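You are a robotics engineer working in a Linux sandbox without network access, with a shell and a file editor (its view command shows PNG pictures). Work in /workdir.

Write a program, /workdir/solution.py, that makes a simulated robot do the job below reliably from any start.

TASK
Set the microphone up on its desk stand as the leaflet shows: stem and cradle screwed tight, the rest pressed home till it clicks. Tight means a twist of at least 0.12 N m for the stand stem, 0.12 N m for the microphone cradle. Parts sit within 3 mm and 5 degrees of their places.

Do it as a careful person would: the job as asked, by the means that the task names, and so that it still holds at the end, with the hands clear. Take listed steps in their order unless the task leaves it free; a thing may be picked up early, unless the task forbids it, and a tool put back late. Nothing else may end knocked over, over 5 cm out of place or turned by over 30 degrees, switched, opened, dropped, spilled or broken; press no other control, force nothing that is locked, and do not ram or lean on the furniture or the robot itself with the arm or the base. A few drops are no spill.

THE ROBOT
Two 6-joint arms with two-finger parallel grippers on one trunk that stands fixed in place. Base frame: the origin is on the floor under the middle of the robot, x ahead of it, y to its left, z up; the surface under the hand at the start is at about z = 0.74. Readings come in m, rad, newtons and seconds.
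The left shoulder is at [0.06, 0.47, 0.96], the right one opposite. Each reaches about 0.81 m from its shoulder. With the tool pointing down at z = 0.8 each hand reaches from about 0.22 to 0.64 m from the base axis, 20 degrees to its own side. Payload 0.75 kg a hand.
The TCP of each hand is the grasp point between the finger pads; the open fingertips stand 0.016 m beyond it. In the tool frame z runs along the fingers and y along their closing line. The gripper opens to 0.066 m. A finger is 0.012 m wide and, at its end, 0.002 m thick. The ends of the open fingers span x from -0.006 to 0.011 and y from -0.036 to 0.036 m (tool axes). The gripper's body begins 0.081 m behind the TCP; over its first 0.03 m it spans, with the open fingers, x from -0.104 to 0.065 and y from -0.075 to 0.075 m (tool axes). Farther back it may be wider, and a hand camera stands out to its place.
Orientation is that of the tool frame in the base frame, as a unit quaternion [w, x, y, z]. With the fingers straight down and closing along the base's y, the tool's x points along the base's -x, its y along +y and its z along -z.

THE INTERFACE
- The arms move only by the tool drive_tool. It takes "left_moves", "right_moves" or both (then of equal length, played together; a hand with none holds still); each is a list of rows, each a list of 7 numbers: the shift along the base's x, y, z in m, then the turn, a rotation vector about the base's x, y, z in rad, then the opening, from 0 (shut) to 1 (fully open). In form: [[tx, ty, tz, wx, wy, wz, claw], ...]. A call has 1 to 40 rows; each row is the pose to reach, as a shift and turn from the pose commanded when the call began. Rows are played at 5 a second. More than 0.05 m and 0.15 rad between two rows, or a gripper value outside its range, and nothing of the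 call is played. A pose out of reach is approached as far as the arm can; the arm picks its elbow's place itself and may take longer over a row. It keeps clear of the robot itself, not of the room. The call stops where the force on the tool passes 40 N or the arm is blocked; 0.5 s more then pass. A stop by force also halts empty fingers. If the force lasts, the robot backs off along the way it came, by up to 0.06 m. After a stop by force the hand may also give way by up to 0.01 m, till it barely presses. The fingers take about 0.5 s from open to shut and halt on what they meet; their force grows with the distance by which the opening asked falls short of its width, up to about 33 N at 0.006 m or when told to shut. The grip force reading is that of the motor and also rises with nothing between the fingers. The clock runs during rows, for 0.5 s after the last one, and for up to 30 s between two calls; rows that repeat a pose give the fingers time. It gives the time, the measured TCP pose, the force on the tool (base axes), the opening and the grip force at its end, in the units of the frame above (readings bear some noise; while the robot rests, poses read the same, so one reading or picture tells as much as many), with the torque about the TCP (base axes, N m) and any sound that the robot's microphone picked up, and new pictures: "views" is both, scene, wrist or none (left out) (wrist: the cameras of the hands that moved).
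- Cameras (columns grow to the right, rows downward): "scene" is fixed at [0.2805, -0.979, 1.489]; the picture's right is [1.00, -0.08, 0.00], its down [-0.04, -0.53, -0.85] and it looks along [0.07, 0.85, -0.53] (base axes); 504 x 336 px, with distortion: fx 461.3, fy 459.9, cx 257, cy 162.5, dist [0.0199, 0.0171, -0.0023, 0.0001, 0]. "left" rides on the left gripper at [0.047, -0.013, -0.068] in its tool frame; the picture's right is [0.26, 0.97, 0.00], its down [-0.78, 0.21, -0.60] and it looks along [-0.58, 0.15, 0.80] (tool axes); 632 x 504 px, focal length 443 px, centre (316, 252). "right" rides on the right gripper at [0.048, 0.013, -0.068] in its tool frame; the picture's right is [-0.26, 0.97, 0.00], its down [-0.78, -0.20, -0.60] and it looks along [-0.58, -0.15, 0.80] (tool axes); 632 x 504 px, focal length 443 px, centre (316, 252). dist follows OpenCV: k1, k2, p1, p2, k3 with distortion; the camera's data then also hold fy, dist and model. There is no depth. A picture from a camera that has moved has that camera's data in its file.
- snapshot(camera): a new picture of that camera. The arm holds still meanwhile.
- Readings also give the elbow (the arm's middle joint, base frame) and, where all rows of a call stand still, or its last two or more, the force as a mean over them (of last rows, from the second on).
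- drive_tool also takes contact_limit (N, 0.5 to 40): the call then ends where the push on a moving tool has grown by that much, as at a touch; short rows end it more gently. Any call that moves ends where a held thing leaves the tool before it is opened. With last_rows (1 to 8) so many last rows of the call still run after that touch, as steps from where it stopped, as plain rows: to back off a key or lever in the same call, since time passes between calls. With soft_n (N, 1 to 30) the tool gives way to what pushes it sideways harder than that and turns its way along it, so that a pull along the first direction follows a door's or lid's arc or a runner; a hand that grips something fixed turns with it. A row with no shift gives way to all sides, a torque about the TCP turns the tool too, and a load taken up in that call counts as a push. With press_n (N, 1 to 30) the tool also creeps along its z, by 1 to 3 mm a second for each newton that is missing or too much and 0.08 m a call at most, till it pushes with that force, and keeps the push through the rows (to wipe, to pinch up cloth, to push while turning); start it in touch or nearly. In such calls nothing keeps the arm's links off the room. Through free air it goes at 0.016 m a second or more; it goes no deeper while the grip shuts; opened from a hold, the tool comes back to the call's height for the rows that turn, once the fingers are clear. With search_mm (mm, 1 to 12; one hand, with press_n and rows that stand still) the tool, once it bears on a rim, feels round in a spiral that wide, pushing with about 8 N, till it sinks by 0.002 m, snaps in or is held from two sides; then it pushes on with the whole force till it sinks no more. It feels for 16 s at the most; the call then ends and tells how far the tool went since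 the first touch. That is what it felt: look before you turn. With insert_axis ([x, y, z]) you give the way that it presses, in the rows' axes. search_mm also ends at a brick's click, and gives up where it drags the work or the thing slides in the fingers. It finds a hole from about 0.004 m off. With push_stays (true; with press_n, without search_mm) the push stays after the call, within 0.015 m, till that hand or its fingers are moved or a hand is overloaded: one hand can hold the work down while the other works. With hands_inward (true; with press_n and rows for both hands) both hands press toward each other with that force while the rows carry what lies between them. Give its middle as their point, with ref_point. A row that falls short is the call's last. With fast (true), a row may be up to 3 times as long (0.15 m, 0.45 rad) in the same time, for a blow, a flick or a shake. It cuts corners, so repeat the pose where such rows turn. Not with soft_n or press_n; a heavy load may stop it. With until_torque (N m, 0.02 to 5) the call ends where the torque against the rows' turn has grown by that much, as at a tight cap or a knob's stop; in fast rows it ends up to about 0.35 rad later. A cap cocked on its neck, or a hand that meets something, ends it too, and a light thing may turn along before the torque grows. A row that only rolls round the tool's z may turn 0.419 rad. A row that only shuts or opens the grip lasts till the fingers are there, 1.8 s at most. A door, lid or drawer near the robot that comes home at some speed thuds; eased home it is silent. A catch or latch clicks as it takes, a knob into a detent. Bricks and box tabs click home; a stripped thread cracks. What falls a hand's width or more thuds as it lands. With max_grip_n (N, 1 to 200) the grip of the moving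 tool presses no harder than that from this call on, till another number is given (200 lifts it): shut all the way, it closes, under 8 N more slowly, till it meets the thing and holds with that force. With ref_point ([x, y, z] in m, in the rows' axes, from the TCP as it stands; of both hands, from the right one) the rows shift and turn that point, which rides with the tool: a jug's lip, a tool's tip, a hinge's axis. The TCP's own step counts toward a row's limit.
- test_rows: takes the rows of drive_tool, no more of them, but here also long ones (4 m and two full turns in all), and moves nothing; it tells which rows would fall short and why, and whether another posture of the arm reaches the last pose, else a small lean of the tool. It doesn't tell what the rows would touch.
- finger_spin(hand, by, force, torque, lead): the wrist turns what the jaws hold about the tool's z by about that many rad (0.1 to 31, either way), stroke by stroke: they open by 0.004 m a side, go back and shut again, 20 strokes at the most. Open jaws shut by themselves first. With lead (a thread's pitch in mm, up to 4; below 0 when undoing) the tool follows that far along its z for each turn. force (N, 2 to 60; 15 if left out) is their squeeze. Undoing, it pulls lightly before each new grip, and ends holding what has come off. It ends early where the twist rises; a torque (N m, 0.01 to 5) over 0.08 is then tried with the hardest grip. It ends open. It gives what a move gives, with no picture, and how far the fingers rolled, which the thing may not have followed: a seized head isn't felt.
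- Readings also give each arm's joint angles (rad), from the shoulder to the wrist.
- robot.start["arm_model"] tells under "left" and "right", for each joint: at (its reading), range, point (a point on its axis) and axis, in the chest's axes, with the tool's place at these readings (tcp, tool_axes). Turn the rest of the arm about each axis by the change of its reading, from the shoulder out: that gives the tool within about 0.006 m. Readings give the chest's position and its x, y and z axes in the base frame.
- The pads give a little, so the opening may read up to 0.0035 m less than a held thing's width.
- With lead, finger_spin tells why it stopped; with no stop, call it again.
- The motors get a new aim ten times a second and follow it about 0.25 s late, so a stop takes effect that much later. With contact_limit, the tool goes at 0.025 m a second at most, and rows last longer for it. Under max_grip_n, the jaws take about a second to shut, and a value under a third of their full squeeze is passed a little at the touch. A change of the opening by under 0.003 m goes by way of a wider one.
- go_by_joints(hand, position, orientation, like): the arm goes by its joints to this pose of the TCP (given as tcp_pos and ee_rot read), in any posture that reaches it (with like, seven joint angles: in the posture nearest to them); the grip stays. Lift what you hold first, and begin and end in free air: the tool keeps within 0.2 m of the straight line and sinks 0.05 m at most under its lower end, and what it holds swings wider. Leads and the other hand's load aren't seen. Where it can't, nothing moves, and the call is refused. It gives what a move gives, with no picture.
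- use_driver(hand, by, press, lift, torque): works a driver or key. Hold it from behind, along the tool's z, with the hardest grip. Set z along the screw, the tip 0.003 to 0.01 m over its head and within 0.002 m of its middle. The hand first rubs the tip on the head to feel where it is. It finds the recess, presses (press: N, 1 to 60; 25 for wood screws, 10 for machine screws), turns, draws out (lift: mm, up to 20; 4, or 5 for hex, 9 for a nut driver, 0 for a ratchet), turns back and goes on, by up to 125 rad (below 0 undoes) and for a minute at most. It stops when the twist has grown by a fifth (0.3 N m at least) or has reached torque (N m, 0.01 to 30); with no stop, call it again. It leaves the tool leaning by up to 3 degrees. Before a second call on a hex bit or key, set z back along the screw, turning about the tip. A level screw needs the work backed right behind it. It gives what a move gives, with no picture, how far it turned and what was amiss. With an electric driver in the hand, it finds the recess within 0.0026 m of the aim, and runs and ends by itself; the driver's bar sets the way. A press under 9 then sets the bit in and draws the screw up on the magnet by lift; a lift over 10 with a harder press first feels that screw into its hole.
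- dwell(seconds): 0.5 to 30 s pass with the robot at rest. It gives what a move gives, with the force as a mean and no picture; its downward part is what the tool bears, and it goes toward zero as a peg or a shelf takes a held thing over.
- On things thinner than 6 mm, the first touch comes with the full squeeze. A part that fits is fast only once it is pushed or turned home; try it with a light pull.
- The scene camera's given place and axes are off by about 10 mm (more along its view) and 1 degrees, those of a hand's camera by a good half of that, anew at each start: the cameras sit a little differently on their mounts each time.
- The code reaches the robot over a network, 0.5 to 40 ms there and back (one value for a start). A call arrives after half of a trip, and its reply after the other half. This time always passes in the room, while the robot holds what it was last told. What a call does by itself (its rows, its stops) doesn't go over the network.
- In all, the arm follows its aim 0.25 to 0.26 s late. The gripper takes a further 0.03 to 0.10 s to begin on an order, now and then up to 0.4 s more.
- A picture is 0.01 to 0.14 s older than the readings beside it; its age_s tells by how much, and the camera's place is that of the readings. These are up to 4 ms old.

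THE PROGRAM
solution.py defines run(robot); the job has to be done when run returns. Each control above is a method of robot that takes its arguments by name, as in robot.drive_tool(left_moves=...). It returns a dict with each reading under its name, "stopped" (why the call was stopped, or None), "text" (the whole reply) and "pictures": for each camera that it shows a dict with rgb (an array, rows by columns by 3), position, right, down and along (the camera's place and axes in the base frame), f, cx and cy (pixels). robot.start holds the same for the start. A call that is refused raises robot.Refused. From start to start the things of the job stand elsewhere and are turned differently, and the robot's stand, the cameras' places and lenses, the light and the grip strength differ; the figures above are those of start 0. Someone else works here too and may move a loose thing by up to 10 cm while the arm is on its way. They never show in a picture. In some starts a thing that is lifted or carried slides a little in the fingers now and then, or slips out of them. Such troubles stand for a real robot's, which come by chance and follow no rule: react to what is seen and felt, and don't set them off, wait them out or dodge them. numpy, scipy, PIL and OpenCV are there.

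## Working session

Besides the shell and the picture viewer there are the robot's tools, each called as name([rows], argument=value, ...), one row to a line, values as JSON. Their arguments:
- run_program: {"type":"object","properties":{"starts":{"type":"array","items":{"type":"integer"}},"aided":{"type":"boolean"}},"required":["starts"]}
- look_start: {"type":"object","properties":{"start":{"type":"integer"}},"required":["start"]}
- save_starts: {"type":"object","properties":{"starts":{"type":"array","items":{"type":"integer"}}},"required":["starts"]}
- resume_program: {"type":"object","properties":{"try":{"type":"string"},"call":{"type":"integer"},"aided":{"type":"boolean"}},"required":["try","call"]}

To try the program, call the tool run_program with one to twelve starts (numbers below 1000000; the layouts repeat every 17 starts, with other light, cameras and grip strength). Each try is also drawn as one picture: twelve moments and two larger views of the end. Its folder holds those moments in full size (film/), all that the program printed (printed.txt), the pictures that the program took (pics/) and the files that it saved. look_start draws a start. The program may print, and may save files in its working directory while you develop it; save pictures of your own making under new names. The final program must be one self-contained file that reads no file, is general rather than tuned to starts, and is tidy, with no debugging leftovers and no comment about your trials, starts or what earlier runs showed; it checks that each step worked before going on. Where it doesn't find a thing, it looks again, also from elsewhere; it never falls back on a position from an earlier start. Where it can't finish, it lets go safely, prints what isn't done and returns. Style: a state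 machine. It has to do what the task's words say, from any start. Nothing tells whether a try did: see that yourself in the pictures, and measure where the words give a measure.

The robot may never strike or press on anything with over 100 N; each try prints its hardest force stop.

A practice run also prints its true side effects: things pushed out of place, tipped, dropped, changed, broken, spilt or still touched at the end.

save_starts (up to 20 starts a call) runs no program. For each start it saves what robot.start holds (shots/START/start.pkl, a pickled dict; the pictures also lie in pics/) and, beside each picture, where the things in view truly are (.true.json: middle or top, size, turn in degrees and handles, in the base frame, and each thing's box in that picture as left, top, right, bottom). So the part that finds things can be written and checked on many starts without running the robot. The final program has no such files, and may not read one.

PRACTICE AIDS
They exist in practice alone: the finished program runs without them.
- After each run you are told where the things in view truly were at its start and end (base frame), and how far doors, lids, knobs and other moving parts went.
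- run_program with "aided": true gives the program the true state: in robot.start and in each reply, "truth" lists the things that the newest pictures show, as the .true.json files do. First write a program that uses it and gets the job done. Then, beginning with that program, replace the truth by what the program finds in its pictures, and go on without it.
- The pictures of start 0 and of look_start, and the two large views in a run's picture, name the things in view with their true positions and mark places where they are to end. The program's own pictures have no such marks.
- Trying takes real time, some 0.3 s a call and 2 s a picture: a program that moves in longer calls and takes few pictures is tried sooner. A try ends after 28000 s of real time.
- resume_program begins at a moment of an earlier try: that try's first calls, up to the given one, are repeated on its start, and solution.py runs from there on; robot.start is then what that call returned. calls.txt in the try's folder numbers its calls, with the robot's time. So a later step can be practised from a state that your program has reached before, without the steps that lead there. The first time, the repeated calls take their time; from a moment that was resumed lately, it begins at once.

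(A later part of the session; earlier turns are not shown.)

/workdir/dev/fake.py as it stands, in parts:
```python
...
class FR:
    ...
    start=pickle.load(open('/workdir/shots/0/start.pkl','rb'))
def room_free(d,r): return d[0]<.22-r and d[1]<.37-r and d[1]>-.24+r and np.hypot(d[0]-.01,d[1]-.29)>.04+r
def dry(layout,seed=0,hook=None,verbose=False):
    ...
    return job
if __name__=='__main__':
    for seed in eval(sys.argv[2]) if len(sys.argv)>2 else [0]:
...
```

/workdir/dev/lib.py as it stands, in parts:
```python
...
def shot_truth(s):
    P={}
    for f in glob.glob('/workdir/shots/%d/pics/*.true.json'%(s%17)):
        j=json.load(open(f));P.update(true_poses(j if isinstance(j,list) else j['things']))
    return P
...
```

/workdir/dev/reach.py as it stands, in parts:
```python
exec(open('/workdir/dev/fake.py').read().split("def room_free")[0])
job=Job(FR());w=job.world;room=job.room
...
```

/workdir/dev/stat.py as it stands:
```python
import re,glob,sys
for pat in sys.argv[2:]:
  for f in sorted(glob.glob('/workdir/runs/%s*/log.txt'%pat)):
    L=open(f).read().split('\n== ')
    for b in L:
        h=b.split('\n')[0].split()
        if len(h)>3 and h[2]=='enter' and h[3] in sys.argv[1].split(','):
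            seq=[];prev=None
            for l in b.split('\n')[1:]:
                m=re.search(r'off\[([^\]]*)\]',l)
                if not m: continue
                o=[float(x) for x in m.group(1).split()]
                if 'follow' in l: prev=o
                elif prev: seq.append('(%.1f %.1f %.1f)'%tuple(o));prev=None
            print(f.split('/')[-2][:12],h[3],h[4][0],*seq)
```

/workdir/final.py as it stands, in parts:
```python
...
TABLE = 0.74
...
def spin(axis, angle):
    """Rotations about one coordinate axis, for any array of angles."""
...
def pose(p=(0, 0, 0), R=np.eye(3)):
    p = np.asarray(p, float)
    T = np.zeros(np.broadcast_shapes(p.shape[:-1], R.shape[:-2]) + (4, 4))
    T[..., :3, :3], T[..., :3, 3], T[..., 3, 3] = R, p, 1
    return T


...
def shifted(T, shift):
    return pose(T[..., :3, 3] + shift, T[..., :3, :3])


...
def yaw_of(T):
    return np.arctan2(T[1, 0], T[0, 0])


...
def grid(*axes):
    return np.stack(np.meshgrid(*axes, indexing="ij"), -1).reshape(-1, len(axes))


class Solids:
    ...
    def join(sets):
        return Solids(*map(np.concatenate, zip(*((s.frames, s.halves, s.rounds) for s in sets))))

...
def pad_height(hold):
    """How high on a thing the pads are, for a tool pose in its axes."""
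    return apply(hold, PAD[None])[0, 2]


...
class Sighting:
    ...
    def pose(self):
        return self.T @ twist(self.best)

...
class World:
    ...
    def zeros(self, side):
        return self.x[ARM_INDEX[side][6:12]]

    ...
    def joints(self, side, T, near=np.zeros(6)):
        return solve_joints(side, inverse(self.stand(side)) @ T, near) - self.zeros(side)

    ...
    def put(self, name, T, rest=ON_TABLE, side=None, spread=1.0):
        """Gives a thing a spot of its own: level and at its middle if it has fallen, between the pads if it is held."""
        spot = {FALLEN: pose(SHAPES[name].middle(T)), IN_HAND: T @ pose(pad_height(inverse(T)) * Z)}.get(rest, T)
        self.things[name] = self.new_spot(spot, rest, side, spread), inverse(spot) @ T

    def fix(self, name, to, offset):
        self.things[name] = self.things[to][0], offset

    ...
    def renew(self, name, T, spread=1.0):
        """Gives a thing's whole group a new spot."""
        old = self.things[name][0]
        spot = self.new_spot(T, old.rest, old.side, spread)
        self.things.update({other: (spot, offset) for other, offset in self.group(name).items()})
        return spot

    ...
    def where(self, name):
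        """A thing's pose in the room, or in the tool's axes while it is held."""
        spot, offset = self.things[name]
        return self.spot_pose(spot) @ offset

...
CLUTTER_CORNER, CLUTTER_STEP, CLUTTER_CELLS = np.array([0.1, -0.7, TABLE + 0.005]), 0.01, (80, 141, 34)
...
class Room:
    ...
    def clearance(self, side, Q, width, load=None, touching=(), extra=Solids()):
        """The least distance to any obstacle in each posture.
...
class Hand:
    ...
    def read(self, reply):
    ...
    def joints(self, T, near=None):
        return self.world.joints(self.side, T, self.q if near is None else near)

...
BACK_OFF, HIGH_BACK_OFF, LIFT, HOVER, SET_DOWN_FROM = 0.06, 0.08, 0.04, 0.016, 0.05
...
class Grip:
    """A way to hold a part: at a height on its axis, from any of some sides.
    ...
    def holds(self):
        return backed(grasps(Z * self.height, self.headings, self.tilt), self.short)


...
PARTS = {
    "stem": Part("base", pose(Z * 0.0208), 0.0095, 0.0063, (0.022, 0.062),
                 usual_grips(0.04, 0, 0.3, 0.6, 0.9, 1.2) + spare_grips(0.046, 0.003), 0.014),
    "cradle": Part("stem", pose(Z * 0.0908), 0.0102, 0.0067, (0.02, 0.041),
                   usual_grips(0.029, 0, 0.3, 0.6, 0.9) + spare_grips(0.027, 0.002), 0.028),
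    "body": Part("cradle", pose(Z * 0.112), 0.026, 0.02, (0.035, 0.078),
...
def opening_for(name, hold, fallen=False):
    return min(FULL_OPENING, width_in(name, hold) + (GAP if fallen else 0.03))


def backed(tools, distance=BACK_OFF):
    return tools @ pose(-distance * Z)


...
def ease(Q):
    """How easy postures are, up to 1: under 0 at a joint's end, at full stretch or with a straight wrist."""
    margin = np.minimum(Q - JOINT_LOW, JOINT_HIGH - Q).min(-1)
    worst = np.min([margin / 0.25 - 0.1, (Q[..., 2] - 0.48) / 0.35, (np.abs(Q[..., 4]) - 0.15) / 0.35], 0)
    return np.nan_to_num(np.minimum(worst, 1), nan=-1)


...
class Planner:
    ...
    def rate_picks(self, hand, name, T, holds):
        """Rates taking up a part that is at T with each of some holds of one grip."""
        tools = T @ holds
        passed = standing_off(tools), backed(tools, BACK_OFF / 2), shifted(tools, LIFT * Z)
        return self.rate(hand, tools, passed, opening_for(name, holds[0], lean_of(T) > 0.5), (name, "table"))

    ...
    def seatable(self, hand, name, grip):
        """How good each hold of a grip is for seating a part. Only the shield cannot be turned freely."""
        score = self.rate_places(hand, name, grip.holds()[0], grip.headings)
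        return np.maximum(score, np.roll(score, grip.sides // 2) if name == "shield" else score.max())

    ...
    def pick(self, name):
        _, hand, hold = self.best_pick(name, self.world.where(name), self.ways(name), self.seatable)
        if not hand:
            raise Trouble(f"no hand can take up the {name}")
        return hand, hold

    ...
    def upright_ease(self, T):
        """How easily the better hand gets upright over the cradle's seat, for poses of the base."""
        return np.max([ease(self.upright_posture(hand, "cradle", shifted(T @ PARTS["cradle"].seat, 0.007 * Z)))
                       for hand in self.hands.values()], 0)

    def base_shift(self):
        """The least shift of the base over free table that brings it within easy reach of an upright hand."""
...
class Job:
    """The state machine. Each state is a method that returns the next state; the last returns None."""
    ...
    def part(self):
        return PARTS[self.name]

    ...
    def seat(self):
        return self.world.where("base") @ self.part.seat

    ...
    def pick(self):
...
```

View /tmp/a.jpg

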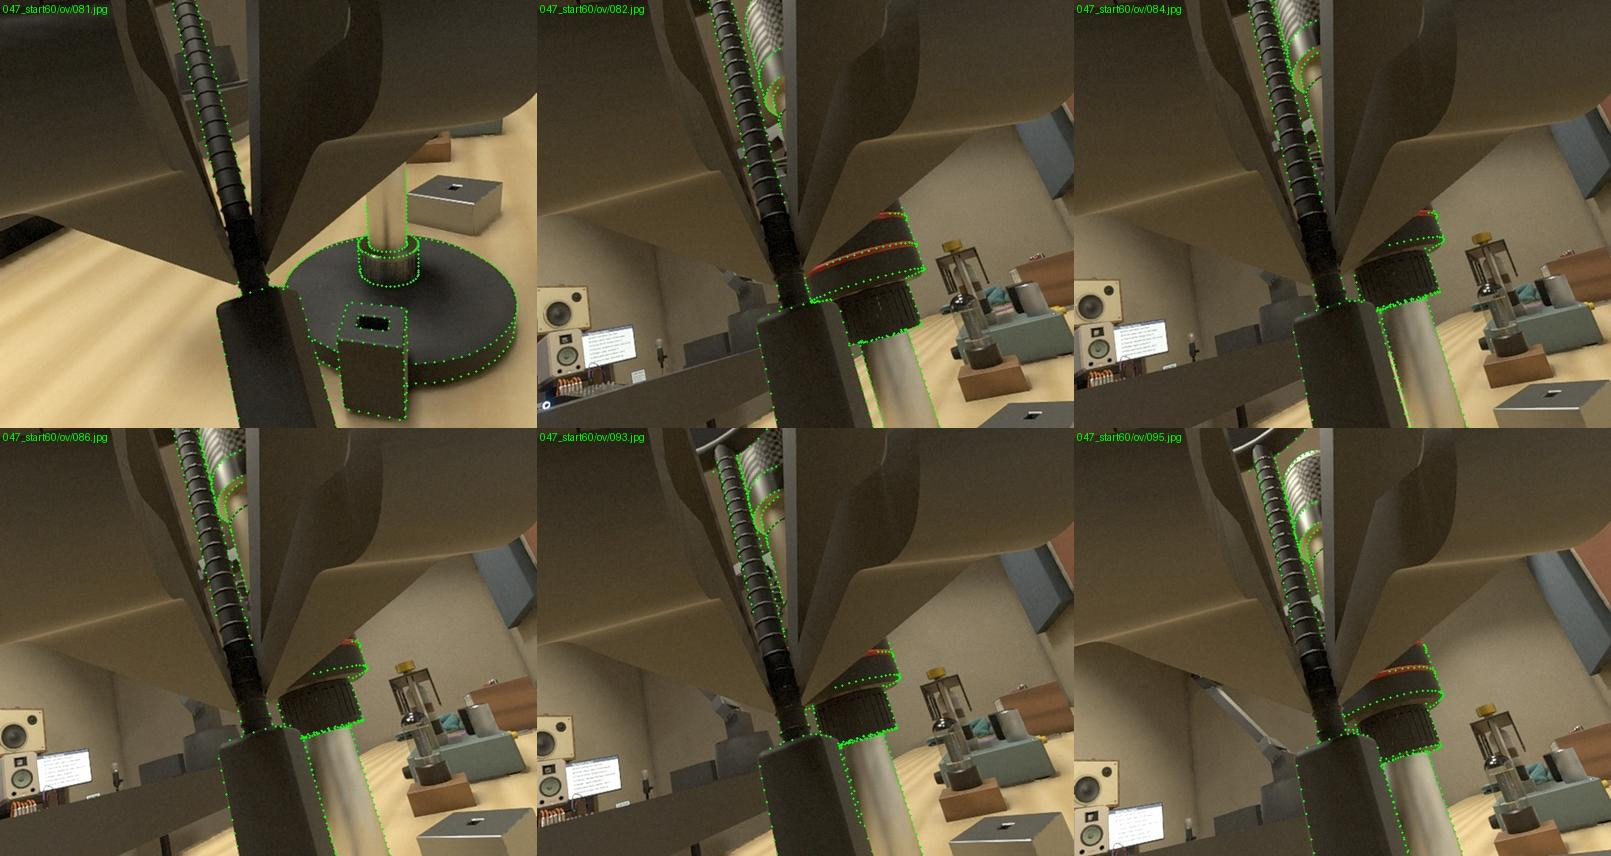

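```bash
cd /workdir; cat > dev/sg.py <<'EOF'
exec(open('/workdir/dev/fake.py').read().split("def room_free")[0])
def setup(layout):
    job=Job(FR());w=job.world;room=job.room;P=shot_truth(layout)
    for n in('base','holder'): w.put(n,P[n])
    if job.planner.upright_ease(w.where('base'))<.2:
        room.clutter=np.ones(CLUTTER_CELLS);w.renew('base',shifted(w.where('base'),job.planner.base_shift()))
    for n in('stem','cradle','body','grille'): w.fix(n,'base',PARTS[n].seat)
    w.fix('shield','holder',pose())
    c=CLUTTER_CORNER+CLUTTER_STEP*grid(*map(np.arange,CLUTTER_CELLS));b=P['base'][:3,3];d=c-b
    taken=(((c[:,0]>b[0]+.23)|((d[:,1]>.37)&(abs(d[:,0]-.04)<.08))|((d[:,1]<-.24)&(d[:,2]<(-.22-d[:,1])*1.5)))&(c[:,2]<TABLE+.18)|(np.hypot(d[:,0]-.01,d[:,1]-.29)<.028)&(d[:,2]<.11)).reshape(CLUTTER_CELLS)
    room.clutter=(ndimage.distance_transform_edt(~taken)-ndimage.distance_transform_edt(taken))*CLUTTER_STEP
    return job
if __name__=='__main__':
  for L in eval(sys.argv[1]):
    job=setup(L);pl=job.planner;T=job.world.where('shield');print(L,T[:2,3].round(2),np.degrees(yaw_of(T)).round())
    for h,t in eval(sys.argv[2]):
        g=Grip(h,t,0,4);out=[]
        for hand in job.hands.values():
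            f=lambda a:' '.join('%4.2f'%x if x>0 else '  - ' for x in a)
            out.append('%s pick %s place %s'%(hand.side[0],f(pl.rate_picks(hand,'shield',T,g.holds())),f(pl.seatable(hand,'shield',g))))
        print('   ',h,t,' | '.join(out))
EOF
export OMP_NUM_THREADS=1 OPENBLAS_NUM_THREADS=1; python dev/sg.py '[0,4,5,9,10,11,3,8]' '[(.052,1.2),(.055,1.27),(.055,1.35)]'
```

```text
0 [0.41 0.16] -58.0
    0.052 1.2 r pick   -    -    -    -  place   -  0.30   -  0.30 | l pick 0.94   -    -    -  place   -  0.24   -  0.24
    0.055 1.27 r pick   -    -    -    -  place   -  0.35   -  0.35 | l pick 0.71   -    -    -  place   -  0.28   -  0.28
    0.055 1.35 r pick   -    -    -    -  place   -    -    -    -  | l pick   -    -    -    -  place   -    -    -    - 
4 [0.5  0.04] -33.0
    0.052 1.2 r pick   -    -    -    -  place   -  0.33   -  0.33 | l pick   -    -    -    -  place   -    -    -    - 
    0.055 1.27 r pick   -    -    -    -  place   -  0.38   -  0.38 | l pick   -    -    -    -  place   -    -    -    - 
    0.055 1.35 r pick   -    -    -    -  place   -    -    -    -  | l pick   -    -    -    -  place   -    -    -    - 
5 [ 0.58 -0.04] -56.0
    0.052 1.2 r pick   -    -    -    -  place   -  0.33   -  0.33 | l pick   -    -    -    -  place   -    -    -    - 
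    0.055 1.27 r pick   -    -    -    -  place   -  0.38   -  0.38 | l pick   -    -    -    -  place   -    -    -    - 
    0.055 1.35 r pick   -    -    -    -  place   -    -    -    -  | l pick   -    -    -    -  place   -    -    -    - 
9 [ 0.52 -0.  ] -27.0
    0.052 1.2 r pick   -    -    -    -  place   -  0.33   -  0.33 | l pick 0.92   -    -    -  place   -    -    -    - 
    0.055 1.27 r pick   -    -    -    -  place   -  0.38   -  0.38 | l pick 0.70   -    -    -  place   -    -    -    - 
    0.055 1.35 r pick   -    -    -    -  place   -  0.41   -  0.41 | l pick   -    -    -    -  place   -    -    -    - 
10 [0.42 0.1 ] -60.0
    0.052 1.2 r pick   -    -    -    -  place   -  0.32   -  0.32 | l pick   -    -    -    -  place   -    -    -    - 
    0.055 1.27 r pick   -    -    -    -  place   -  0.37   -  0.37 | l pick   -    -    -    -  place   -    -    -    - 
    0.055 1.35 r pick   -    -    -    -  place   -    -    -    -  | l pick   -    -    -    -  place   -    -    -    - 
11 [0.45 0.08] -7.0
    0.052 1.2 r pick   -    -    -    -  place   -  0.32   -  0.32 | l pick 0.52   -    -    -  place   -    -    -    - 
    0.055 1.27 r pick   -    -    -    -  place   -  0.37   -  0.37 | l pick   -    -    -    -  place   -    -    -    - 
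    0.055 1.35 r pick   -    -    -    -  place   -    -    -    -  | l pick   -    -    -    -  place   -    -    -    - 
3 [0.6  0.02] -68.0
    0.052 1.2 r pick   -    -    -    -  place   -  0.32   -  0.32 | l pick   -    -    -    -  place   -    -    -    - 
    0.055 1.27 r pick   -    -    -    -  place   -  0.37   -  0.37 | l pick   -    -    -    -  place   -    -    -    - 
    0.055 1.35 r pick   -    -    -    -  place   -  0.40   -  0.40 | l pick   -    -    -    -  place   -    -    -    - 
8 [0.57 0.1 ] -39.0
    0.052 1.2 r pick   -    -    -    -  place   -  0.30   -  0.30 | l pick 0.95   -    -    -  place   -  0.24   -  0.24
    0.055 1.27 r pick   -    -    -    -  place   -  0.35   -  0.35 | l pick 0.72   -    -    -  place   -  0.28   -  0.28
    0.055 1.35 r pick   -    -    -    -  place   -    -    -    -  | l pick   -    -    -    -  place   -    -    -    - 
```

```bash
cd /workdir; python dev/stat.py shield 045,046,047 2>/dev/null | cut -c1-170 || true; for r in 045 047; do python dev/stat.py shield $r | cut -c1-170; done; python dev/stat.py stem,cradle,body,grille 047 | grep ") (" ; grep -c hand_over runs/04[567]*/log.txt | sed 's/runs.//;s/.log.txt//' | tr '\n' ' '; python dev/tw.py 047; grep TROUBLE runs/047*/log.txt | grep -v start60
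```

```text
045_start42 shield r (1.4 0.5 12.3) (-0.7 0.9 13.9) (1.6 -0.3 5.8)
045_start43 shield r (0.1 -0.4 11.6) (-2.6 1.8 14.5) (0.3 -0.9 3.8)
045_start44 shield r (-0.3 -0.1 6.5)
045_start45 shield r (0.2 0.4 5.4)
045_start46 shield r (1.4 -0.4 11.8) (-3.2 -0.2 14.1) (-1.3 1.3 13.9) (2.4 -0.7 5.2)
045_start47 shield r (-0.5 0.3 14.0) (2.1 -0.2 5.0)
045_start47 shield r (-0.7 1.8 13.2) (-1.3 1.6 13.0) (-1.4 1.5 13.0) (-1.6 1.0 13.1) (4.1 1.9 12.9) (-3.4 0.7 13.0) (0.6 1.8 13.4) (2.9 0.5 12.8)
045_start47 shield r (2.1 -0.3 10.8)
045_start48 shield r (1.1 0.3 13.7) (1.0 0.7 13.3) (-1.7 1.7 13.3) (-2.0 0.9 12.8) (5.0 -0.1 7.0) (-2.3 0.9 13.3) (-0.7 -1.0 13.4) (4.2 -0.1 7.5)
045_start49 shield r (1.0 0.1 5.9)
047_start58 shield r (0.5 -0.4 4.5)
047_start59 shield r (0.4 0.4 4.7)
047_start60 shield r (-1.2 -0.8 15.6) (0.2 0.6 15.8) (-0.8 0.8 16.1) (-1.4 -1.5 16.0) (2.0 1.0 15.8)
047_start61 shield r (-1.1 -0.4 3.8)
047_start62 shield r (-1.4 -0.8 5.0)
047_start63 shield r (-1.1 0.5 5.7)
047_start64 shield r (-0.8 -0.5 6.2)
047_start67 shield r (0.8 -0.8 6.9)
045_start42:1 045_start43:1 045_start44:0 045_start45:0 045_start46:1 045_start47:1 045_start48:1 045_start49:1 046_start50:1 046_start51:1 046_start52:1 046_start53:1 046_start54:1 046_start55:1 046_start56:0 046_start57:0 047_start58:1 047_start59:1 047_start60:2 047_start61:0 047_start62:0 047_start63:1 047_start64:1 047_start67:1 047_start58 st st1 sh   0 yaw  0.0   0.2 F10.6 n25 span0.82 max0.30 | cr st1 sh   3 yaw  0.0   1.0 F12.4 n10 span0.20 max0.50
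047_start59 st st1 sh   1 yaw -0.4   0.1 F11.9 n11 span0.22 max0.43 | cr st1 sh   3 yaw  0.5  -0.5 F14.5 n12 span0.27 max0.40
047_start60 st st1 sh   1 yaw  1.1  -0.4 F10.4 n16 span0.37 max0.29 | cr st1 sh   1 yaw -0.1  -0.3 F14.4 n10 span0.24 max0.37
047_start61 st st1 sh   3 yaw -0.2   1.0 F13.2 n10 span0.22 max0.51 | cr st1 sh   0 yaw  0.0  -0.4 F11.8 n12 span0.25 max0.48
047_start62 st st3 sh   0 yaw  0.0  -0.1 F13.8 n 8 span0.14 max0.37 | cr st1 sh   1 yaw  0.0   0.4 F13.6 n12 span0.25 max0.50
047_start63 st st1 sh   1 yaw  0.0  -0.3 F11.2 n10 span0.28 max0.37 | cr st1 sh   9 yaw  0.0   0.6 F11.8 n12 span0.32 max0.58
047_start64 st st1 sh   0 yaw  0.2  -0.5 F11.2 n10 span0.22 max0.41 | cr st1 sh   5 yaw  0.1  -0.1 F11.7 n11 span0.21 max0.42
047_start67 st st1 sh   2 yaw  0.3  -0.3 F14.3 n 9 span0.18 max0.43 | cr st1 sh   4 yaw  3.7  -1.6 F14.6 n11 span0.28 max0.42
```

```bash
cd /workdir; cat > dev/sg2.py <<'EOF'
exec(open('/workdir/dev/sg.py').read().split("if __name__")[0])
for L in range(17):
    job=setup(L);pl=job.planner;T=job.world.where('shield');print(L,T[:2,3].round(2),np.degrees(yaw_of(T)).round(),end=' ')
    for hand in job.hands.values():
        out=[]
        for gs in (PARTS['shield'].grips[:2],PARTS['shield'].grips[2:4],PARTS['shield'].grips[4:6]):
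            P=np.array([pl.rate_picks(hand,'shield',T,g.holds()) for g in gs]);S=np.array([pl.seatable(hand,'shield',g) for g in gs])
            out.append('%4.2f/%4.2f/%4.2f'%tuple(max(0,x) for x in(P.max(),S.max(),np.minimum(P,S).max())))
        print('|',hand.side[0],*out,end=' ')
    h,hold=pl.pick('shield');print(h.side[0],round(pad_height(hold),3))
EOF
export OMP_NUM_THREADS=1 OPENBLAS_NUM_THREADS=1; python dev/sg2.py
```

```text
0 [0.41 0.16] -58.0 | r 0.00/0.77/0.00 0.58/1.20/0.58 0.95/0.00/0.00 | l 0.73/0.00/0.00 1.20/0.46/0.37 1.20/0.00/0.00 l 0.128
1 [0.58 0.09] -68.0 | r 0.00/0.77/0.00 0.00/1.20/0.00 0.19/0.00/0.00 | l 0.67/0.00/0.00 1.20/0.46/0.00 1.20/0.00/0.00 l 0.128
2 [0.44 0.2 ] -48.0 | r 0.00/0.64/0.00 0.00/1.20/0.00 0.39/0.00/0.00 | l 0.73/0.00/0.00 1.20/0.48/0.48 1.20/0.00/0.00 l 0.128
3 [0.6  0.02] -68.0 | r 0.00/0.43/0.00 0.00/1.20/0.00 0.00/0.00/0.00 | l 0.00/0.00/0.00 1.03/0.00/0.00 1.20/0.00/0.00 l 0.128
4 [0.5  0.04] -33.0 | r 0.00/0.68/0.00 0.97/1.20/0.63 1.17/0.00/0.00 | l 0.00/0.00/0.00 1.15/0.00/0.00 1.20/0.00/0.00 r 0.078
5 [ 0.58 -0.04] -56.0 | r 0.00/0.68/0.00 0.84/1.20/0.84 1.06/0.00/0.00 | l 0.34/0.00/0.00 0.66/0.00/0.00 1.01/0.00/0.00 r 0.078
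6 [0.47 0.14] -70.0 | r 0.00/0.22/0.00 0.45/1.20/0.45 0.81/0.00/0.00 | l 0.00/0.00/0.00 1.19/0.20/0.17 1.20/0.00/0.00 l 0.128
7 [0.41 0.11] -31.0 | r 0.00/0.22/0.00 0.92/1.20/0.33 1.18/0.00/0.00 | l 0.73/0.00/0.00 1.20/0.20/0.00 1.20/0.00/0.00 l 0.128
8 [0.57 0.1 ] -39.0 | r 0.00/0.77/0.00 0.00/1.20/0.00 0.00/0.00/0.00 | l 0.73/0.00/0.00 1.20/0.46/0.00 1.20/0.00/0.00 l 0.128
9 [ 0.52 -0.  ] -27.0 | r 0.00/0.69/0.00 0.99/1.20/0.65 1.16/0.00/0.00 | l 0.69/0.00/0.00 1.19/0.00/0.00 1.20/0.00/0.00 r 0.078
10 [0.42 0.1 ] -60.0 | r 0.00/0.77/0.00 0.93/1.20/0.74 1.20/0.00/0.00 | l 0.00/0.00/0.00 1.20/0.00/0.00 1.20/0.00/0.00 r 0.078
11 [0.45 0.08] -7.0 | r 0.00/0.77/0.00 1.17/1.20/0.95 1.18/0.00/0.00 | l 0.68/0.00/0.00 1.20/0.00/0.00 1.20/0.00/0.00 r 0.078
12 [0.45 0.21] -67.0 | r 0.00/0.77/0.00 0.00/1.20/0.00 0.00/0.00/0.00 | l 0.00/0.00/0.00 1.20/0.46/0.35 1.20/0.00/0.00 l 0.128
13 [0.5  0.16] -22.0 | r 0.00/0.77/0.00 0.00/1.20/0.00 0.00/0.00/0.00 | l 0.73/0.00/0.00 1.20/0.46/0.00 1.20/0.00/0.00 l 0.128
14 [0.43 0.2 ] -43.0 | r 0.00/0.64/0.00 0.00/1.20/0.00 0.48/0.00/0.00 | l 0.73/0.00/0.00 1.20/0.48/0.48 1.20/0.00/0.00 l 0.128
15 [0.51 0.17] -35.0 | r 0.00/0.00/0.00 0.00/1.20/0.00 0.00/0.00/0.00 | l 0.00/0.00/0.00 1.20/0.00/0.00 1.20/0.00/0.00 l 0.128
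16 [0.48 0.08] -76.0 | r 0.00/0.22/0.00 0.00/1.20/0.00 0.47/0.00/0.00 | l 0.00/0.00/0.00 1.20/0.20/0.20 1.20/0.00/0.00 l 0.128
```

```bash
cd /workdir; cat > dev/sg3.py <<'EOF'
exec(open('/workdir/dev/sg.py').read().split("if __name__")[0])
np.set_printoptions(precision=2,suppress=True,linewidth=200)
for L in eval(sys.argv[1]):
    job=setup(L);pl=job.planner;w=job.world;hand=job.hands['right'];print(L,w.where('base')[:2,3].round(3))
    for h,t in eval(sys.argv[2]):
        g=Grip(h,t,0,2);hold=g.holds()[0];part=PARTS['shield']
        tools=w.where('base')@part.seat@pose(R=spin(2,np.pi))@hold
        Q=hand.joints(tools,np.zeros(6));out=[]
        for T in (tools,shifted(tools,Z*(part.entry+HOVER)),backed(tools,.03),backed(tools)):
            P=hand.joints(T,Q);out.append('e%.2f f%.0f'%(ease(P),1e3*job.room.clearance('right',P[None],opening_for('shield',hold),None,('shield',))[0]))
        print('  ',h,t,Q,out,pl.seatable(hand,'shield',g).max().round(2))
EOF
export OMP_NUM_THREADS=1 OPENBLAS_NUM_THREADS=1; python dev/sg3.py '[0,6,15,3,4]' '[(.044,.95),(.044,1.08),(.044,1.16),(.05,1.16),(.044,1.25)]'
```

```text
0 [0.44 0.03]
   0.044 0.95 [ 0.62  0.79  1.56  1.45  0.73 -2.09] ['e1.00 f16', 'e1.00 f42', 'e1.00 f33', 'e1.00 f41'] 0.94
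   0.044 1.08 [ 0.6   0.83  1.59 -1.49 -0.82  0.85] ['e1.00 f16', 'e1.00 f41', 'e1.00 f25', 'e1.00 f12'] 0.77
   0.044 1.16 [ 0.59  0.85  1.6  -1.39 -0.89  0.75] ['e1.00 f16', 'e1.00 f41', 'e1.00 f10', 'e1.00 f-8'] -9.0
   0.05 1.16 [ 0.59  0.84  1.6  -1.4  -0.89  0.76] ['e1.00 f21', 'e1.00 f38', 'e1.00 f13', 'e1.00 f-3'] -9.0
   0.044 1.25 [ 0.57  0.89  1.6  -1.3  -0.97  0.66] ['e1.00 f11', 'e1.00 f26', 'e1.00 f-9', 'e1.00 f-28'] -9.0
6 [ 0.43 -0.03]
   0.044 0.95 [ 0.52  0.7   1.76  1.5   0.78 -2.26] ['e1.00 f16', 'e1.00 f42', 'e1.00 f33', 'e1.00 f33'] 0.93
   0.044 1.08 [ 0.49  0.74  1.78 -1.48 -0.89  0.71] ['e1.00 f16', 'e1.00 f41', 'e1.00 f16', 'e1.00 f3'] 0.22
   0.044 1.16 [ 0.48  0.78  1.79 -1.41 -0.97  0.63] ['e1.00 f16', 'e1.00 f34', 'e1.00 f1', 'e1.00 f-14'] -9.0
   0.05 1.16 [ 0.48  0.76  1.79 -1.41 -0.97  0.64] ['e1.00 f19', 'e1.00 f36', 'e1.00 f4', 'e1.00 f-11'] -9.0
   0.044 1.25 [ 0.46  0.82  1.78 -1.34 -1.06  0.55] ['e1.00 f2', 'e1.00 f19', 'e1.00 f-16', 'e1.00 f-45'] -9.0
15 [ 0.46 -0.05]
   0.044 0.95 [ 0.45  0.74  1.68  1.41  0.84 -2.21] ['e1.00 f16', 'e1.00 f42', 'e1.00 f29', 'e1.00 f18'] 0.93
   0.044 1.08 [ 0.42  0.78  1.7   1.56  0.94 -2.37] ['e1.00 f16', 'e1.00 f31', 'e1.00 f0', 'e1.00 f-15'] -9.0
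   0.044 1.16 [ 0.41  0.81  1.7  -1.5  -1.    0.7 ] ['e1.00 f0', 'e1.00 f16', 'e1.00 f-17', 'e1.00 f-30'] -9.0
   0.05 1.16 [ 0.41  0.8   1.7  -1.51 -1.    0.71] ['e1.00 f4', 'e1.00 f19', 'e1.00 f-13', 'e1.00 f-30'] -9.0
   0.044 1.25 [ 0.39  0.85  1.7  -1.43 -1.09  0.62] ['e1.00 f-16', 'e1.00 f2', 'e1.00 f-33', 'e1.00 f-59'] -9.0
3 [ 0.48 -0.07]
   0.044 0.95 [ 0.38  0.75  1.64  1.35  0.89 -2.19] ['e1.00 f16', 'e1.00 f42', 'e1.00 f33', 'e1.00 f37'] 0.94
   0.044 1.08 [ 0.35  0.8   1.65  1.49  0.98 -2.34] ['e1.00 f16', 'e1.00 f41', 'e1.00 f20', 'e1.00 f8'] 0.43
   0.044 1.16 [ 0.34  0.83  1.65  1.57  1.05 -2.41] ['e1.00 f16', 'e1.00 f38', 'e1.00 f6', 'e1.00 f-11'] -9.0
   0.05 1.16 [ 0.34  0.82  1.66  1.56  1.05 -2.4 ] ['e1.00 f21', 'e1.00 f38', 'e1.00 f8', 'e1.00 f-7'] -9.0
   0.044 1.25 [ 0.32  0.87  1.65 -1.5  -1.12  0.66] ['e1.00 f7', 'e1.00 f22', 'e1.00 f-12', 'e1.00 f-38'] -9.0
4 [ 0.44 -0.12]
   0.044 0.95 [ 0.32  0.64  1.89  1.41  0.9  -2.37] ['e1.00 f16', 'e1.00 f42', 'e1.00 f33', 'e1.00 f41'] 0.92
   0.044 1.08 [ 0.28  0.7   1.89  1.53  1.01 -2.51] ['e1.00 f16', 'e1.00 f41', 'e1.00 f25', 'e1.00 f12'] 0.68
   0.044 1.16 [ 0.26  0.74  1.89 -1.56 -1.09  0.57] ['e1.00 f16', 'e1.00 f41', 'e1.00 f10', 'e1.00 f-8'] -9.0
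   0.05 1.16 [ 0.26  0.72  1.89 -1.56 -1.09  0.58] ['e1.00 f21', 'e1.00 f38', 'e1.00 f13', 'e1.00 f-3'] -9.0
   0.044 1.25 [ 0.25  0.78  1.88 -1.5  -1.17  0.5 ] ['e1.00 f11', 'e1.00 f26', 'e1.00 f-9', 'e1.00 f-28'] -9.0
```

```bash
cd /workdir && wc -l src/* && cat mk.sh && cat dev/ed.py && cat src/74_plan.py
```

```text
    17 src/00_head.py
   133 src/10_geom.py
    78 src/20_arm.py
   142 src/30_shapes.py
   191 src/40_picture.py
   392 src/50_world.py
   194 src/60_room.py
   251 src/70_hand.py
   213 src/72_scout.py
   292 src/74_plan.py
   380 src/80_job.py
  2283 total
#!/bin/sh
cd /workdir; for f in src/*.py; do cat $f; printf '\n\n'; done | head -c -2 > final.py
cat final.py dev/harness.py "$@" > solution.py; python -m py_compile solution.py
def _p(p): return p if p[0]=='/' else '/workdir/'+(p if '/' in p else 'src/'+p)
def edit(p,*pairs):
    p=_p(p);s=open(p).read()
    for a,b in pairs:
        assert s.count(a)==1,(p,a,s.count(a))
        s=s.replace(a,b)
    open(p,'w').write(s)
def between(p,a,b):
    s=open(_p(p)).read();i=s.index(a);return s[i:s.index(b,i) if b else None]
def swap(p,a,b,new): edit(p,(between(p,a,b),new))
# ---------------------------------------------------------------- choosing a hand and a grasp

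HEADINGS, ROLLS = np.arange(72) * np.pi / 36, np.linspace(-2.7, 2.7, 55)
BACK_OFF, HIGH_BACK_OFF, LIFT, HOVER, SET_DOWN_FROM = 0.06, 0.08, 0.04, 0.016, 0.05
SOCKET = np.array([0.06015, 0, 0.028])
LONGEST_STROKE = 2.9
PROBES = grid(np.linspace(-7.2, 7.2, 37), np.linspace(-4, 4, 21), [0]) * MM


@dataclass(frozen=True)
class Grip:
    """A way to hold a part: at a height on its axis, from any of some sides.

    The tool is tilted from straight above, and may stop short of its full depth.
    """
    height: float
    tilt: float
    cost: float
    sides: int
    short: float = 0.0

    @property
    def headings(self):
        return HEADINGS[::len(HEADINGS) // self.sides]

    def holds(self):
        return backed(grasps(Z * self.height, self.headings, self.tilt), self.short)


def usual_grips(height, *tilts, cost=0.0, sides=len(HEADINGS)):
    return [Grip(height, tilt, cost + 0.12 * i, sides) for i, tilt in enumerate(tilts)]


def spare_grips(height, short, cost=0.4, sides=len(HEADINGS)):
    """Grips for a part that has fallen over, with the camera on either side of it."""
    return [Grip(height, sign * tilt, cost + 0.6 * tilt - 0.2 * sign, sides, short)
            for sign in (1, -1) for tilt in (0.9, 1.05, 1.25, 1.4, 1.57, 1.75, 1.9, 2.1, 2.3)]


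@dataclass(frozen=True)
class Part:
    """A part's place in the base's axes, and how it is gripped.

    Lowered on to its partner, it can meet the rim at entry over its seat, and is past the rim at inside.
    It can be seated only while the pads hold it between the two heights in firm.
    """
    partner: str
    seat: np.ndarray
    entry: float
    inside: float
    firm: tuple
    grips: list
    turning_height: float = None


PARTS = {
    "stem": Part("base", pose(Z * 0.0208), 0.0095, 0.0063, (0.022, 0.062),
                 usual_grips(0.04, 0, 0.3, 0.6, 0.9, 1.2) + spare_grips(0.046, 0.003), 0.014),
    "cradle": Part("stem", pose(Z * 0.0908), 0.0102, 0.0067, (0.02, 0.041),
                   usual_grips(0.029, 0, 0.3, 0.6, 0.9) + spare_grips(0.027, 0.002), 0.028),
    "body": Part("cradle", pose(Z * 0.112), 0.026, 0.02, (0.035, 0.078),
                 usual_grips(0.062, 0.6, 0.3, 0.9, 1.2) + spare_grips(0.06, 0.002)),
    "grille": Part("body", pose(Z * 0.197), 0.034, 0.024, (0.012, 0.037),
                   usual_grips(0.024, 0.6, 0.9, 0.3) + spare_grips(0.026, 0.002)),
    "shield": Part("base", pose((0.06015, 0, 0.0124)), 0.0148, 0.0096, (0.03, 0.108),
                   usual_grips(0.044, 1.08, 1.25, cost=-0.6, sides=2) + usual_grips(0.078, 1.25, 1.4)
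                   + usual_grips(0.128, 1.25, 1.4) + spare_grips(0.051, 0.006, sides=2)
                   + spare_grips(0.09, 0.005, 0.6) + spare_grips(0.128, 0.005, 0.6)),
}


def grasps(point, headings, tilt):
    """Tool poses, in a thing's axes, that have a point of it between the pads."""
    return pose(point, pointing(headings, tilt)) @ pose(-PAD)


def width_in(name, hold):
    """The width of a thing where a tool pose in its axes has it between the pads."""
    return SHAPES[name].width(pad_height(hold))


def opening_for(name, hold, fallen=False):
    return min(FULL_OPENING, width_in(name, hold) + (GAP if fallen else 0.03))


def backed(tools, distance=BACK_OFF):
    return tools @ pose(-distance * Z)


def standing_off(tools, distance=BACK_OFF):
    """Poses short of a grasp from which the camera has the thing well in view."""
    return tools @ pose((0.018, 0, -distance))


def ease(Q):
    """How easy postures are, up to 1: under 0 at a joint's end, at full stretch or with a straight wrist."""
    margin = np.minimum(Q - JOINT_LOW, JOINT_HIGH - Q).min(-1)
    worst = np.min([margin / 0.25 - 0.1, (Q[..., 2] - 0.48) / 0.35, (np.abs(Q[..., 4]) - 0.15) / 0.35], 0)
    return np.nan_to_num(np.minimum(worst, 1), nan=-1)


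def likeliest_hole(misses, eye):
    """Where to try next for a hole that is believed to be at the origin, after meeting its rim at some points.

    The belief is least sure along the line of sight from the eye.
    """
    probes = PROBES @ spin(2, np.arctan2(eye[1], eye[0])).T

    def would_enter(points):
        return np.exp(-(np.linalg.norm((probes[:, None] - points)[..., :2], axis=2) / (1.1 * MM)) ** 4)

    chance = np.exp(-np.linalg.norm(PROBES / [1.8, 0.8, 1], axis=1) / MM)
    chance *= np.prod(1 - 0.85 * would_enter(np.reshape(misses, (-1, 3))), 1)
    return probes[np.argmax(would_enter(probes) @ chance)]


class Planner:
    """Rates the ways to take hold of things and to bring them to their places."""

    def __init__(self, world, room, hands):
        self.world, self.room, self.hands = world, room, hands

    def rate(self, hand, tools, passed, width, touching, load=None, extra=Solids()):
        """How good each tool pose is to work at (not at all up to 0), given the poses passed on the way."""
        Q = hand.joints(tools, np.zeros(6))
        score = ease(Q)
        for T in (tools, *passed):
            good = score > 0
            P = hand.joints(T[good], Q[good])
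            free = self.room.clearance(hand.side, P, width, load, touching, extra)
            score[good] = np.min([score[good], (free - 0.002) / 0.016, ease(P) + 0.4], 0)
        return np.where(score > 0, score + 0.2 * np.nan_to_num(np.cos(Q[:, 3] / 2) * np.cos(Q[:, 5] / 2)), -9)

    def rate_picks(self, hand, name, T, holds):
        """Rates taking up a part that is at T with each of some holds of one grip."""
        tools = T @ holds
        passed = standing_off(tools), backed(tools, BACK_OFF / 2), shifted(tools, LIFT * Z)
        return self.rate(hand, tools, passed, opening_for(name, holds[0], lean_of(T) > 0.5), (name, "table"))

    def rate_places(self, hand, name, hold, turns):
        """Rates seating a part that is held in one way, turned about its axis by each of the turns."""
        part = PARTS[name]
        if not part.firm[0] < pad_height(hold) < part.firm[1]:
            return np.full(len(turns), -9.0)
        tools = self.world.where("base") @ part.seat @ pose(R=spin(2, turns)) @ hold
        above = shifted(tools, Z * (part.entry + HOVER))
        score = self.rate(hand, tools, [above, backed(tools), backed(tools, BACK_OFF / 2)], opening_for(name, hold), (name,))
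        carried = self.rate(hand, above, [], width_in(name, hold), (part.partner, "base"), (name, inverse(hold)))
        return np.minimum(score, carried + 0.3)

    def seatable(self, hand, name, grip):
        """How good each hold of a grip is for seating a part. Only the shield cannot be turned freely."""
        score = self.rate_places(hand, name, grip.holds()[0], grip.headings)
        return np.maximum(score, np.roll(score, grip.sides // 2) if name == "shield" else score.max())

    def ways(self, name):
        return [(hand, grip) for hand in self.hands.values() for grip in PARTS[name].grips]

    def best_pick(self, name, T, ways, seatable):
        """The best of some ways to take up a part that is at T, as its score, hand and hold.

        A hold that cannot seat the part is the last choice, unless it leaves room below for the other hand.
        """
        options = [(-np.inf, None, None)]
        for hand, grip in ways:
            holds = grip.holds()
            picks = self.rate_picks(hand, name, T, holds)
            if picks.max() > 0:
                places = seatable(hand, name, grip)
                direct = np.minimum(picks, places) + 0.2 * (picks + places)
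                score = np.where(places > 0, direct, 0.7 * picks - 5 * (grip.height < PARTS[name].firm[1])) - grip.cost
                options += [(score[i], hand, holds[i]) for i in np.flatnonzero(picks > 0)]
        return max(options, key=lambda option: option[0])

    def pick(self, name):
        _, hand, hold = self.best_pick(name, self.world.where(name), self.ways(name), self.seatable)
        if not hand:
            raise Trouble(f"no hand can take up the {name}")
        return hand, hold

    def place(self, hand, name):
        """The best turn about its axis with which to seat a held part, or None."""
        turns = np.array([0, np.pi]) if name == "shield" else HEADINGS
        score = self.rate_places(hand, name, inverse(self.world.where(name)), turns)
        return pose(R=spin(2, turns[score.argmax()])) if score.max() > 0 else None

    def put_down(self, hand, name):
        """A free place near by and a stance for a held part, if possible such that it can be taken up for seating."""
        world, shape, held = self.world, SHAPES[name], self.world.where(name)
        hold, now = inverse(held), hand.tool @ held
        level = pose(R=spin(2, np.array([0, np.pi]) + (name != "shield") * np.arctan2(hold[0, 1], hold[1, 1])))
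        stances = np.array([*shape.stance(FALLEN_PITCHES[name][0]) @ level] + [pose()] * (name != "shield"))
        cells = now[:3, 3] * [1, 1, 0] + grid(*[np.linspace(-0.32, 0.32, 17)] * 2, [TABLE])
        cells = cells[(np.abs(cells - WORK_MIDDLE - world.where("base")[1, 3] * Y)[:, :2] < WORK_SPAN).all(1)]
        poses = (pose(R=spin(2, yaw_of(now))) @ turned(0.524)[:, None] @ stances).reshape(-1, 1, 4, 4)
        poses = shifted(poses, cells).reshape(-1, 4, 4)
        tools = poses @ hold
        score = self.rate(hand, tools, [shifted(tools, SET_DOWN_FROM * Z), backed(tools)], hand.width + GAP,
                          ("table",), (name, held))
        good = score > max(0, 0.7 * score.max())
        if not good.any():
            raise Trouble(f"there is no place to put the {name} down")
        poses, way = poses[good], travel_length(hand.joints(tools[good], np.zeros(6)) - hand.q)
        seatable = functools.cache(self.seatable)
        ways = [(taker, grip) for taker, grip in self.ways(name) if seatable(taker, name, grip).max() > 0]
        some = {*np.argsort(way)[:8], *self.room.random.permutation(len(poses))[:24]}
        return poses[max(some, key=lambda i: min(self.best_pick(name, poses[i], ways, seatable)[0], 0.7) - way[i])]

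    def hand_over(self, giver, taker, name):
        """A posture in which the giver holds a part out, and the hold with which the other hand takes it, or None."""
        held, options = self.world.where(name), []
        cells = grid([0.34, 0.4, 0.46], np.arange(-0.15, 0.16, 0.05), [0.86, 0.94, 1.02], HEADINGS[::3])
        poses = pose(cells[:, :3], spin(2, cells[:, 3]))
        tools = poses @ inverse(held)
        giving = np.minimum(self.rate(giver, tools, [backed(tools)], 0.04, (), (name, held)), 1)
        for grip in PARTS[name].grips[:4]:
            places = self.seatable(taker, name, grip)
            holds, places = grip.holds()[places > 0], places[places > 0]
            takes = poses[:, None] @ holds
            apart = -(takes[..., :3, 2] * tools[:, None, :3, 2]).sum(-1)
            promise = np.minimum(np.minimum(giving[:, None], places), ease(taker.joints(takes, np.zeros(6))))
            promise = np.where(promise > 0, promise + 0.5 * np.clip(apart + 1, 0, 1.7), 0).max(1, initial=0)
            for i in np.argsort(-promise)[:min(20, np.count_nonzero(promise))]:
                q = giver.joints(tools[i], np.zeros(6))
                arm, part = self.room.arm_solids(giver.side, q, 0.04), SHAPES[name].solids.placed(poses[i])
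                score = np.min([self.rate(taker, standing_off(takes[i]), [], 0.04, (), extra=arm + part),
                                self.rate(taker, takes[i], [], 0.04, (), extra=arm), places], 0) + 0.1 * places
                if score.max() > 0:
                    options.append((min(score.max(), giving[i] + 0.1) - grip.cost, q, holds[score.argmax()]))
        return max(options, key=lambda option: option[0])[1:] if options else None

    def upright_posture(self, hand, name, T):
        height = PARTS[name].turning_height + PAD[2]
        return hand.joints(pose(T[..., :3, 3] + Z * height, pointing(0, 0)), np.zeros(6)) * [1, 1, 1, 1, 1, 0]

    def roll_room(self, hand, name):
        """For each of the ROLLS, the room that an upright hand has at a part on the stand, and on its way there."""
        Q = self.upright_posture(hand, name, self.world.where(name)) + np.outer(ROLLS, np.eye(6)[5])
        if ease(Q).max() <= 0:
            return np.zeros((2, len(Q)))
        T, width = self.world.tool(hand.side, Q), SHAPES[name].width(PARTS[name].turning_height) + GAP
        passed = T, backed(T, HIGH_BACK_OFF / 2), backed(T, HIGH_BACK_OFF), standing_off(T, HIGH_BACK_OFF)
        free = [np.where(within_range(P), self.room.clearance(hand.side, P, width, None, (name, "base", "stem")), 1)
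                for P in hand.joints(np.array(passed), Q)]
        return free[0], np.min(free, 0)

    def stroke(self, name):
        """A hand that can turn a part on the stand far with its tool upright, or None.

        With it come the first and the last roll of a stroke, and the roll at which to come and go.
        """
        rooms = {hand: self.roll_room(hand, name) for hand in self.hands.values()}
        for margin, least in ((0.015, 18), (0.008, 12), (0.003, 6)):
            for hand, (free, overhead) in rooms.items():
                labels, _ = ndimage.label(free > margin)
                span = labels == np.bincount(labels, labels > 0).argmax()
                if labels.any() and span.sum() >= least and overhead[span].max() > margin:
                    rolls = ROLLS[span]
                    spare = max(0, rolls[-1] - rolls[0] - LONGEST_STROKE) / 2
                    way_in = np.minimum(overhead[span], 0.03) - 0.002 * np.abs(rolls - rolls[0] - spare)
                    return hand, rolls[0] + spare, rolls[-1] - spare, rolls[way_in.argmax()]
        return None

    def upright_ease(self, T):
        """How easily the better hand gets upright over the cradle's seat, for poses of the base."""
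        return np.max([ease(self.upright_posture(hand, "cradle", shifted(T @ PARTS["cradle"].seat, 0.007 * Z)))
                       for hand in self.hands.values()], 0)

    def base_shift(self):
        """The least shift of the base over free table that brings it within easy reach of an upright hand."""
        T, others = self.world.where("base"), self.world.solids(self.world.group("base"))
        shifts = grid(np.arange(-0.15, 0.1501, 0.005), np.arange(-0.15, 0.1501, 0.005), [0])
        length = np.linalg.norm(shifts, axis=1)
        free = np.min([others.distance(apply(T, np.array([[x, 0, 0.01]])) + part * shifts) - radius
                       for x, radius in ((0, 0.055), (0.06, 0.016)) for part in (0.25, 0.5, 0.75, 1)], 0)
        easy = self.upright_ease(shifted(T, shifts))
        score = np.minimum(easy, 0.6) + 15 * np.minimum(free, 0.02) - 4 * length - 40 * np.maximum(length - 0.04, 0)
        score[(easy < 0.15) | (free < 0.004)] = -np.inf
        if not np.isfinite(score.max()):
            raise Trouble("the base cannot be brought within reach")
        return shifts[score.argmax()]

    def drag(self, shift):
        """The best hand and grasp on the base's socket for shifting the base."""
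        holds = np.vstack([grasps(SOCKET, HEADINGS[::18], tilt) for tilt in (0.1, 0.35, 0.6, 0.85)])
        tools = self.world.where("base") @ holds
        passed = standing_off(tools), shifted(tools, shift), shifted(backed(tools), shift)
        scores = {hand: self.rate(hand, tools, passed, width_in("base", holds[0]) + GAP, ("base",)) for hand in self.hands.values()}
        hand = max(scores, key=lambda hand: scores[hand].max())
        if scores[hand].max() <= 0:
            raise Trouble("no hand can take hold of the base")
        return hand, holds[scores[hand].argmax()]
```

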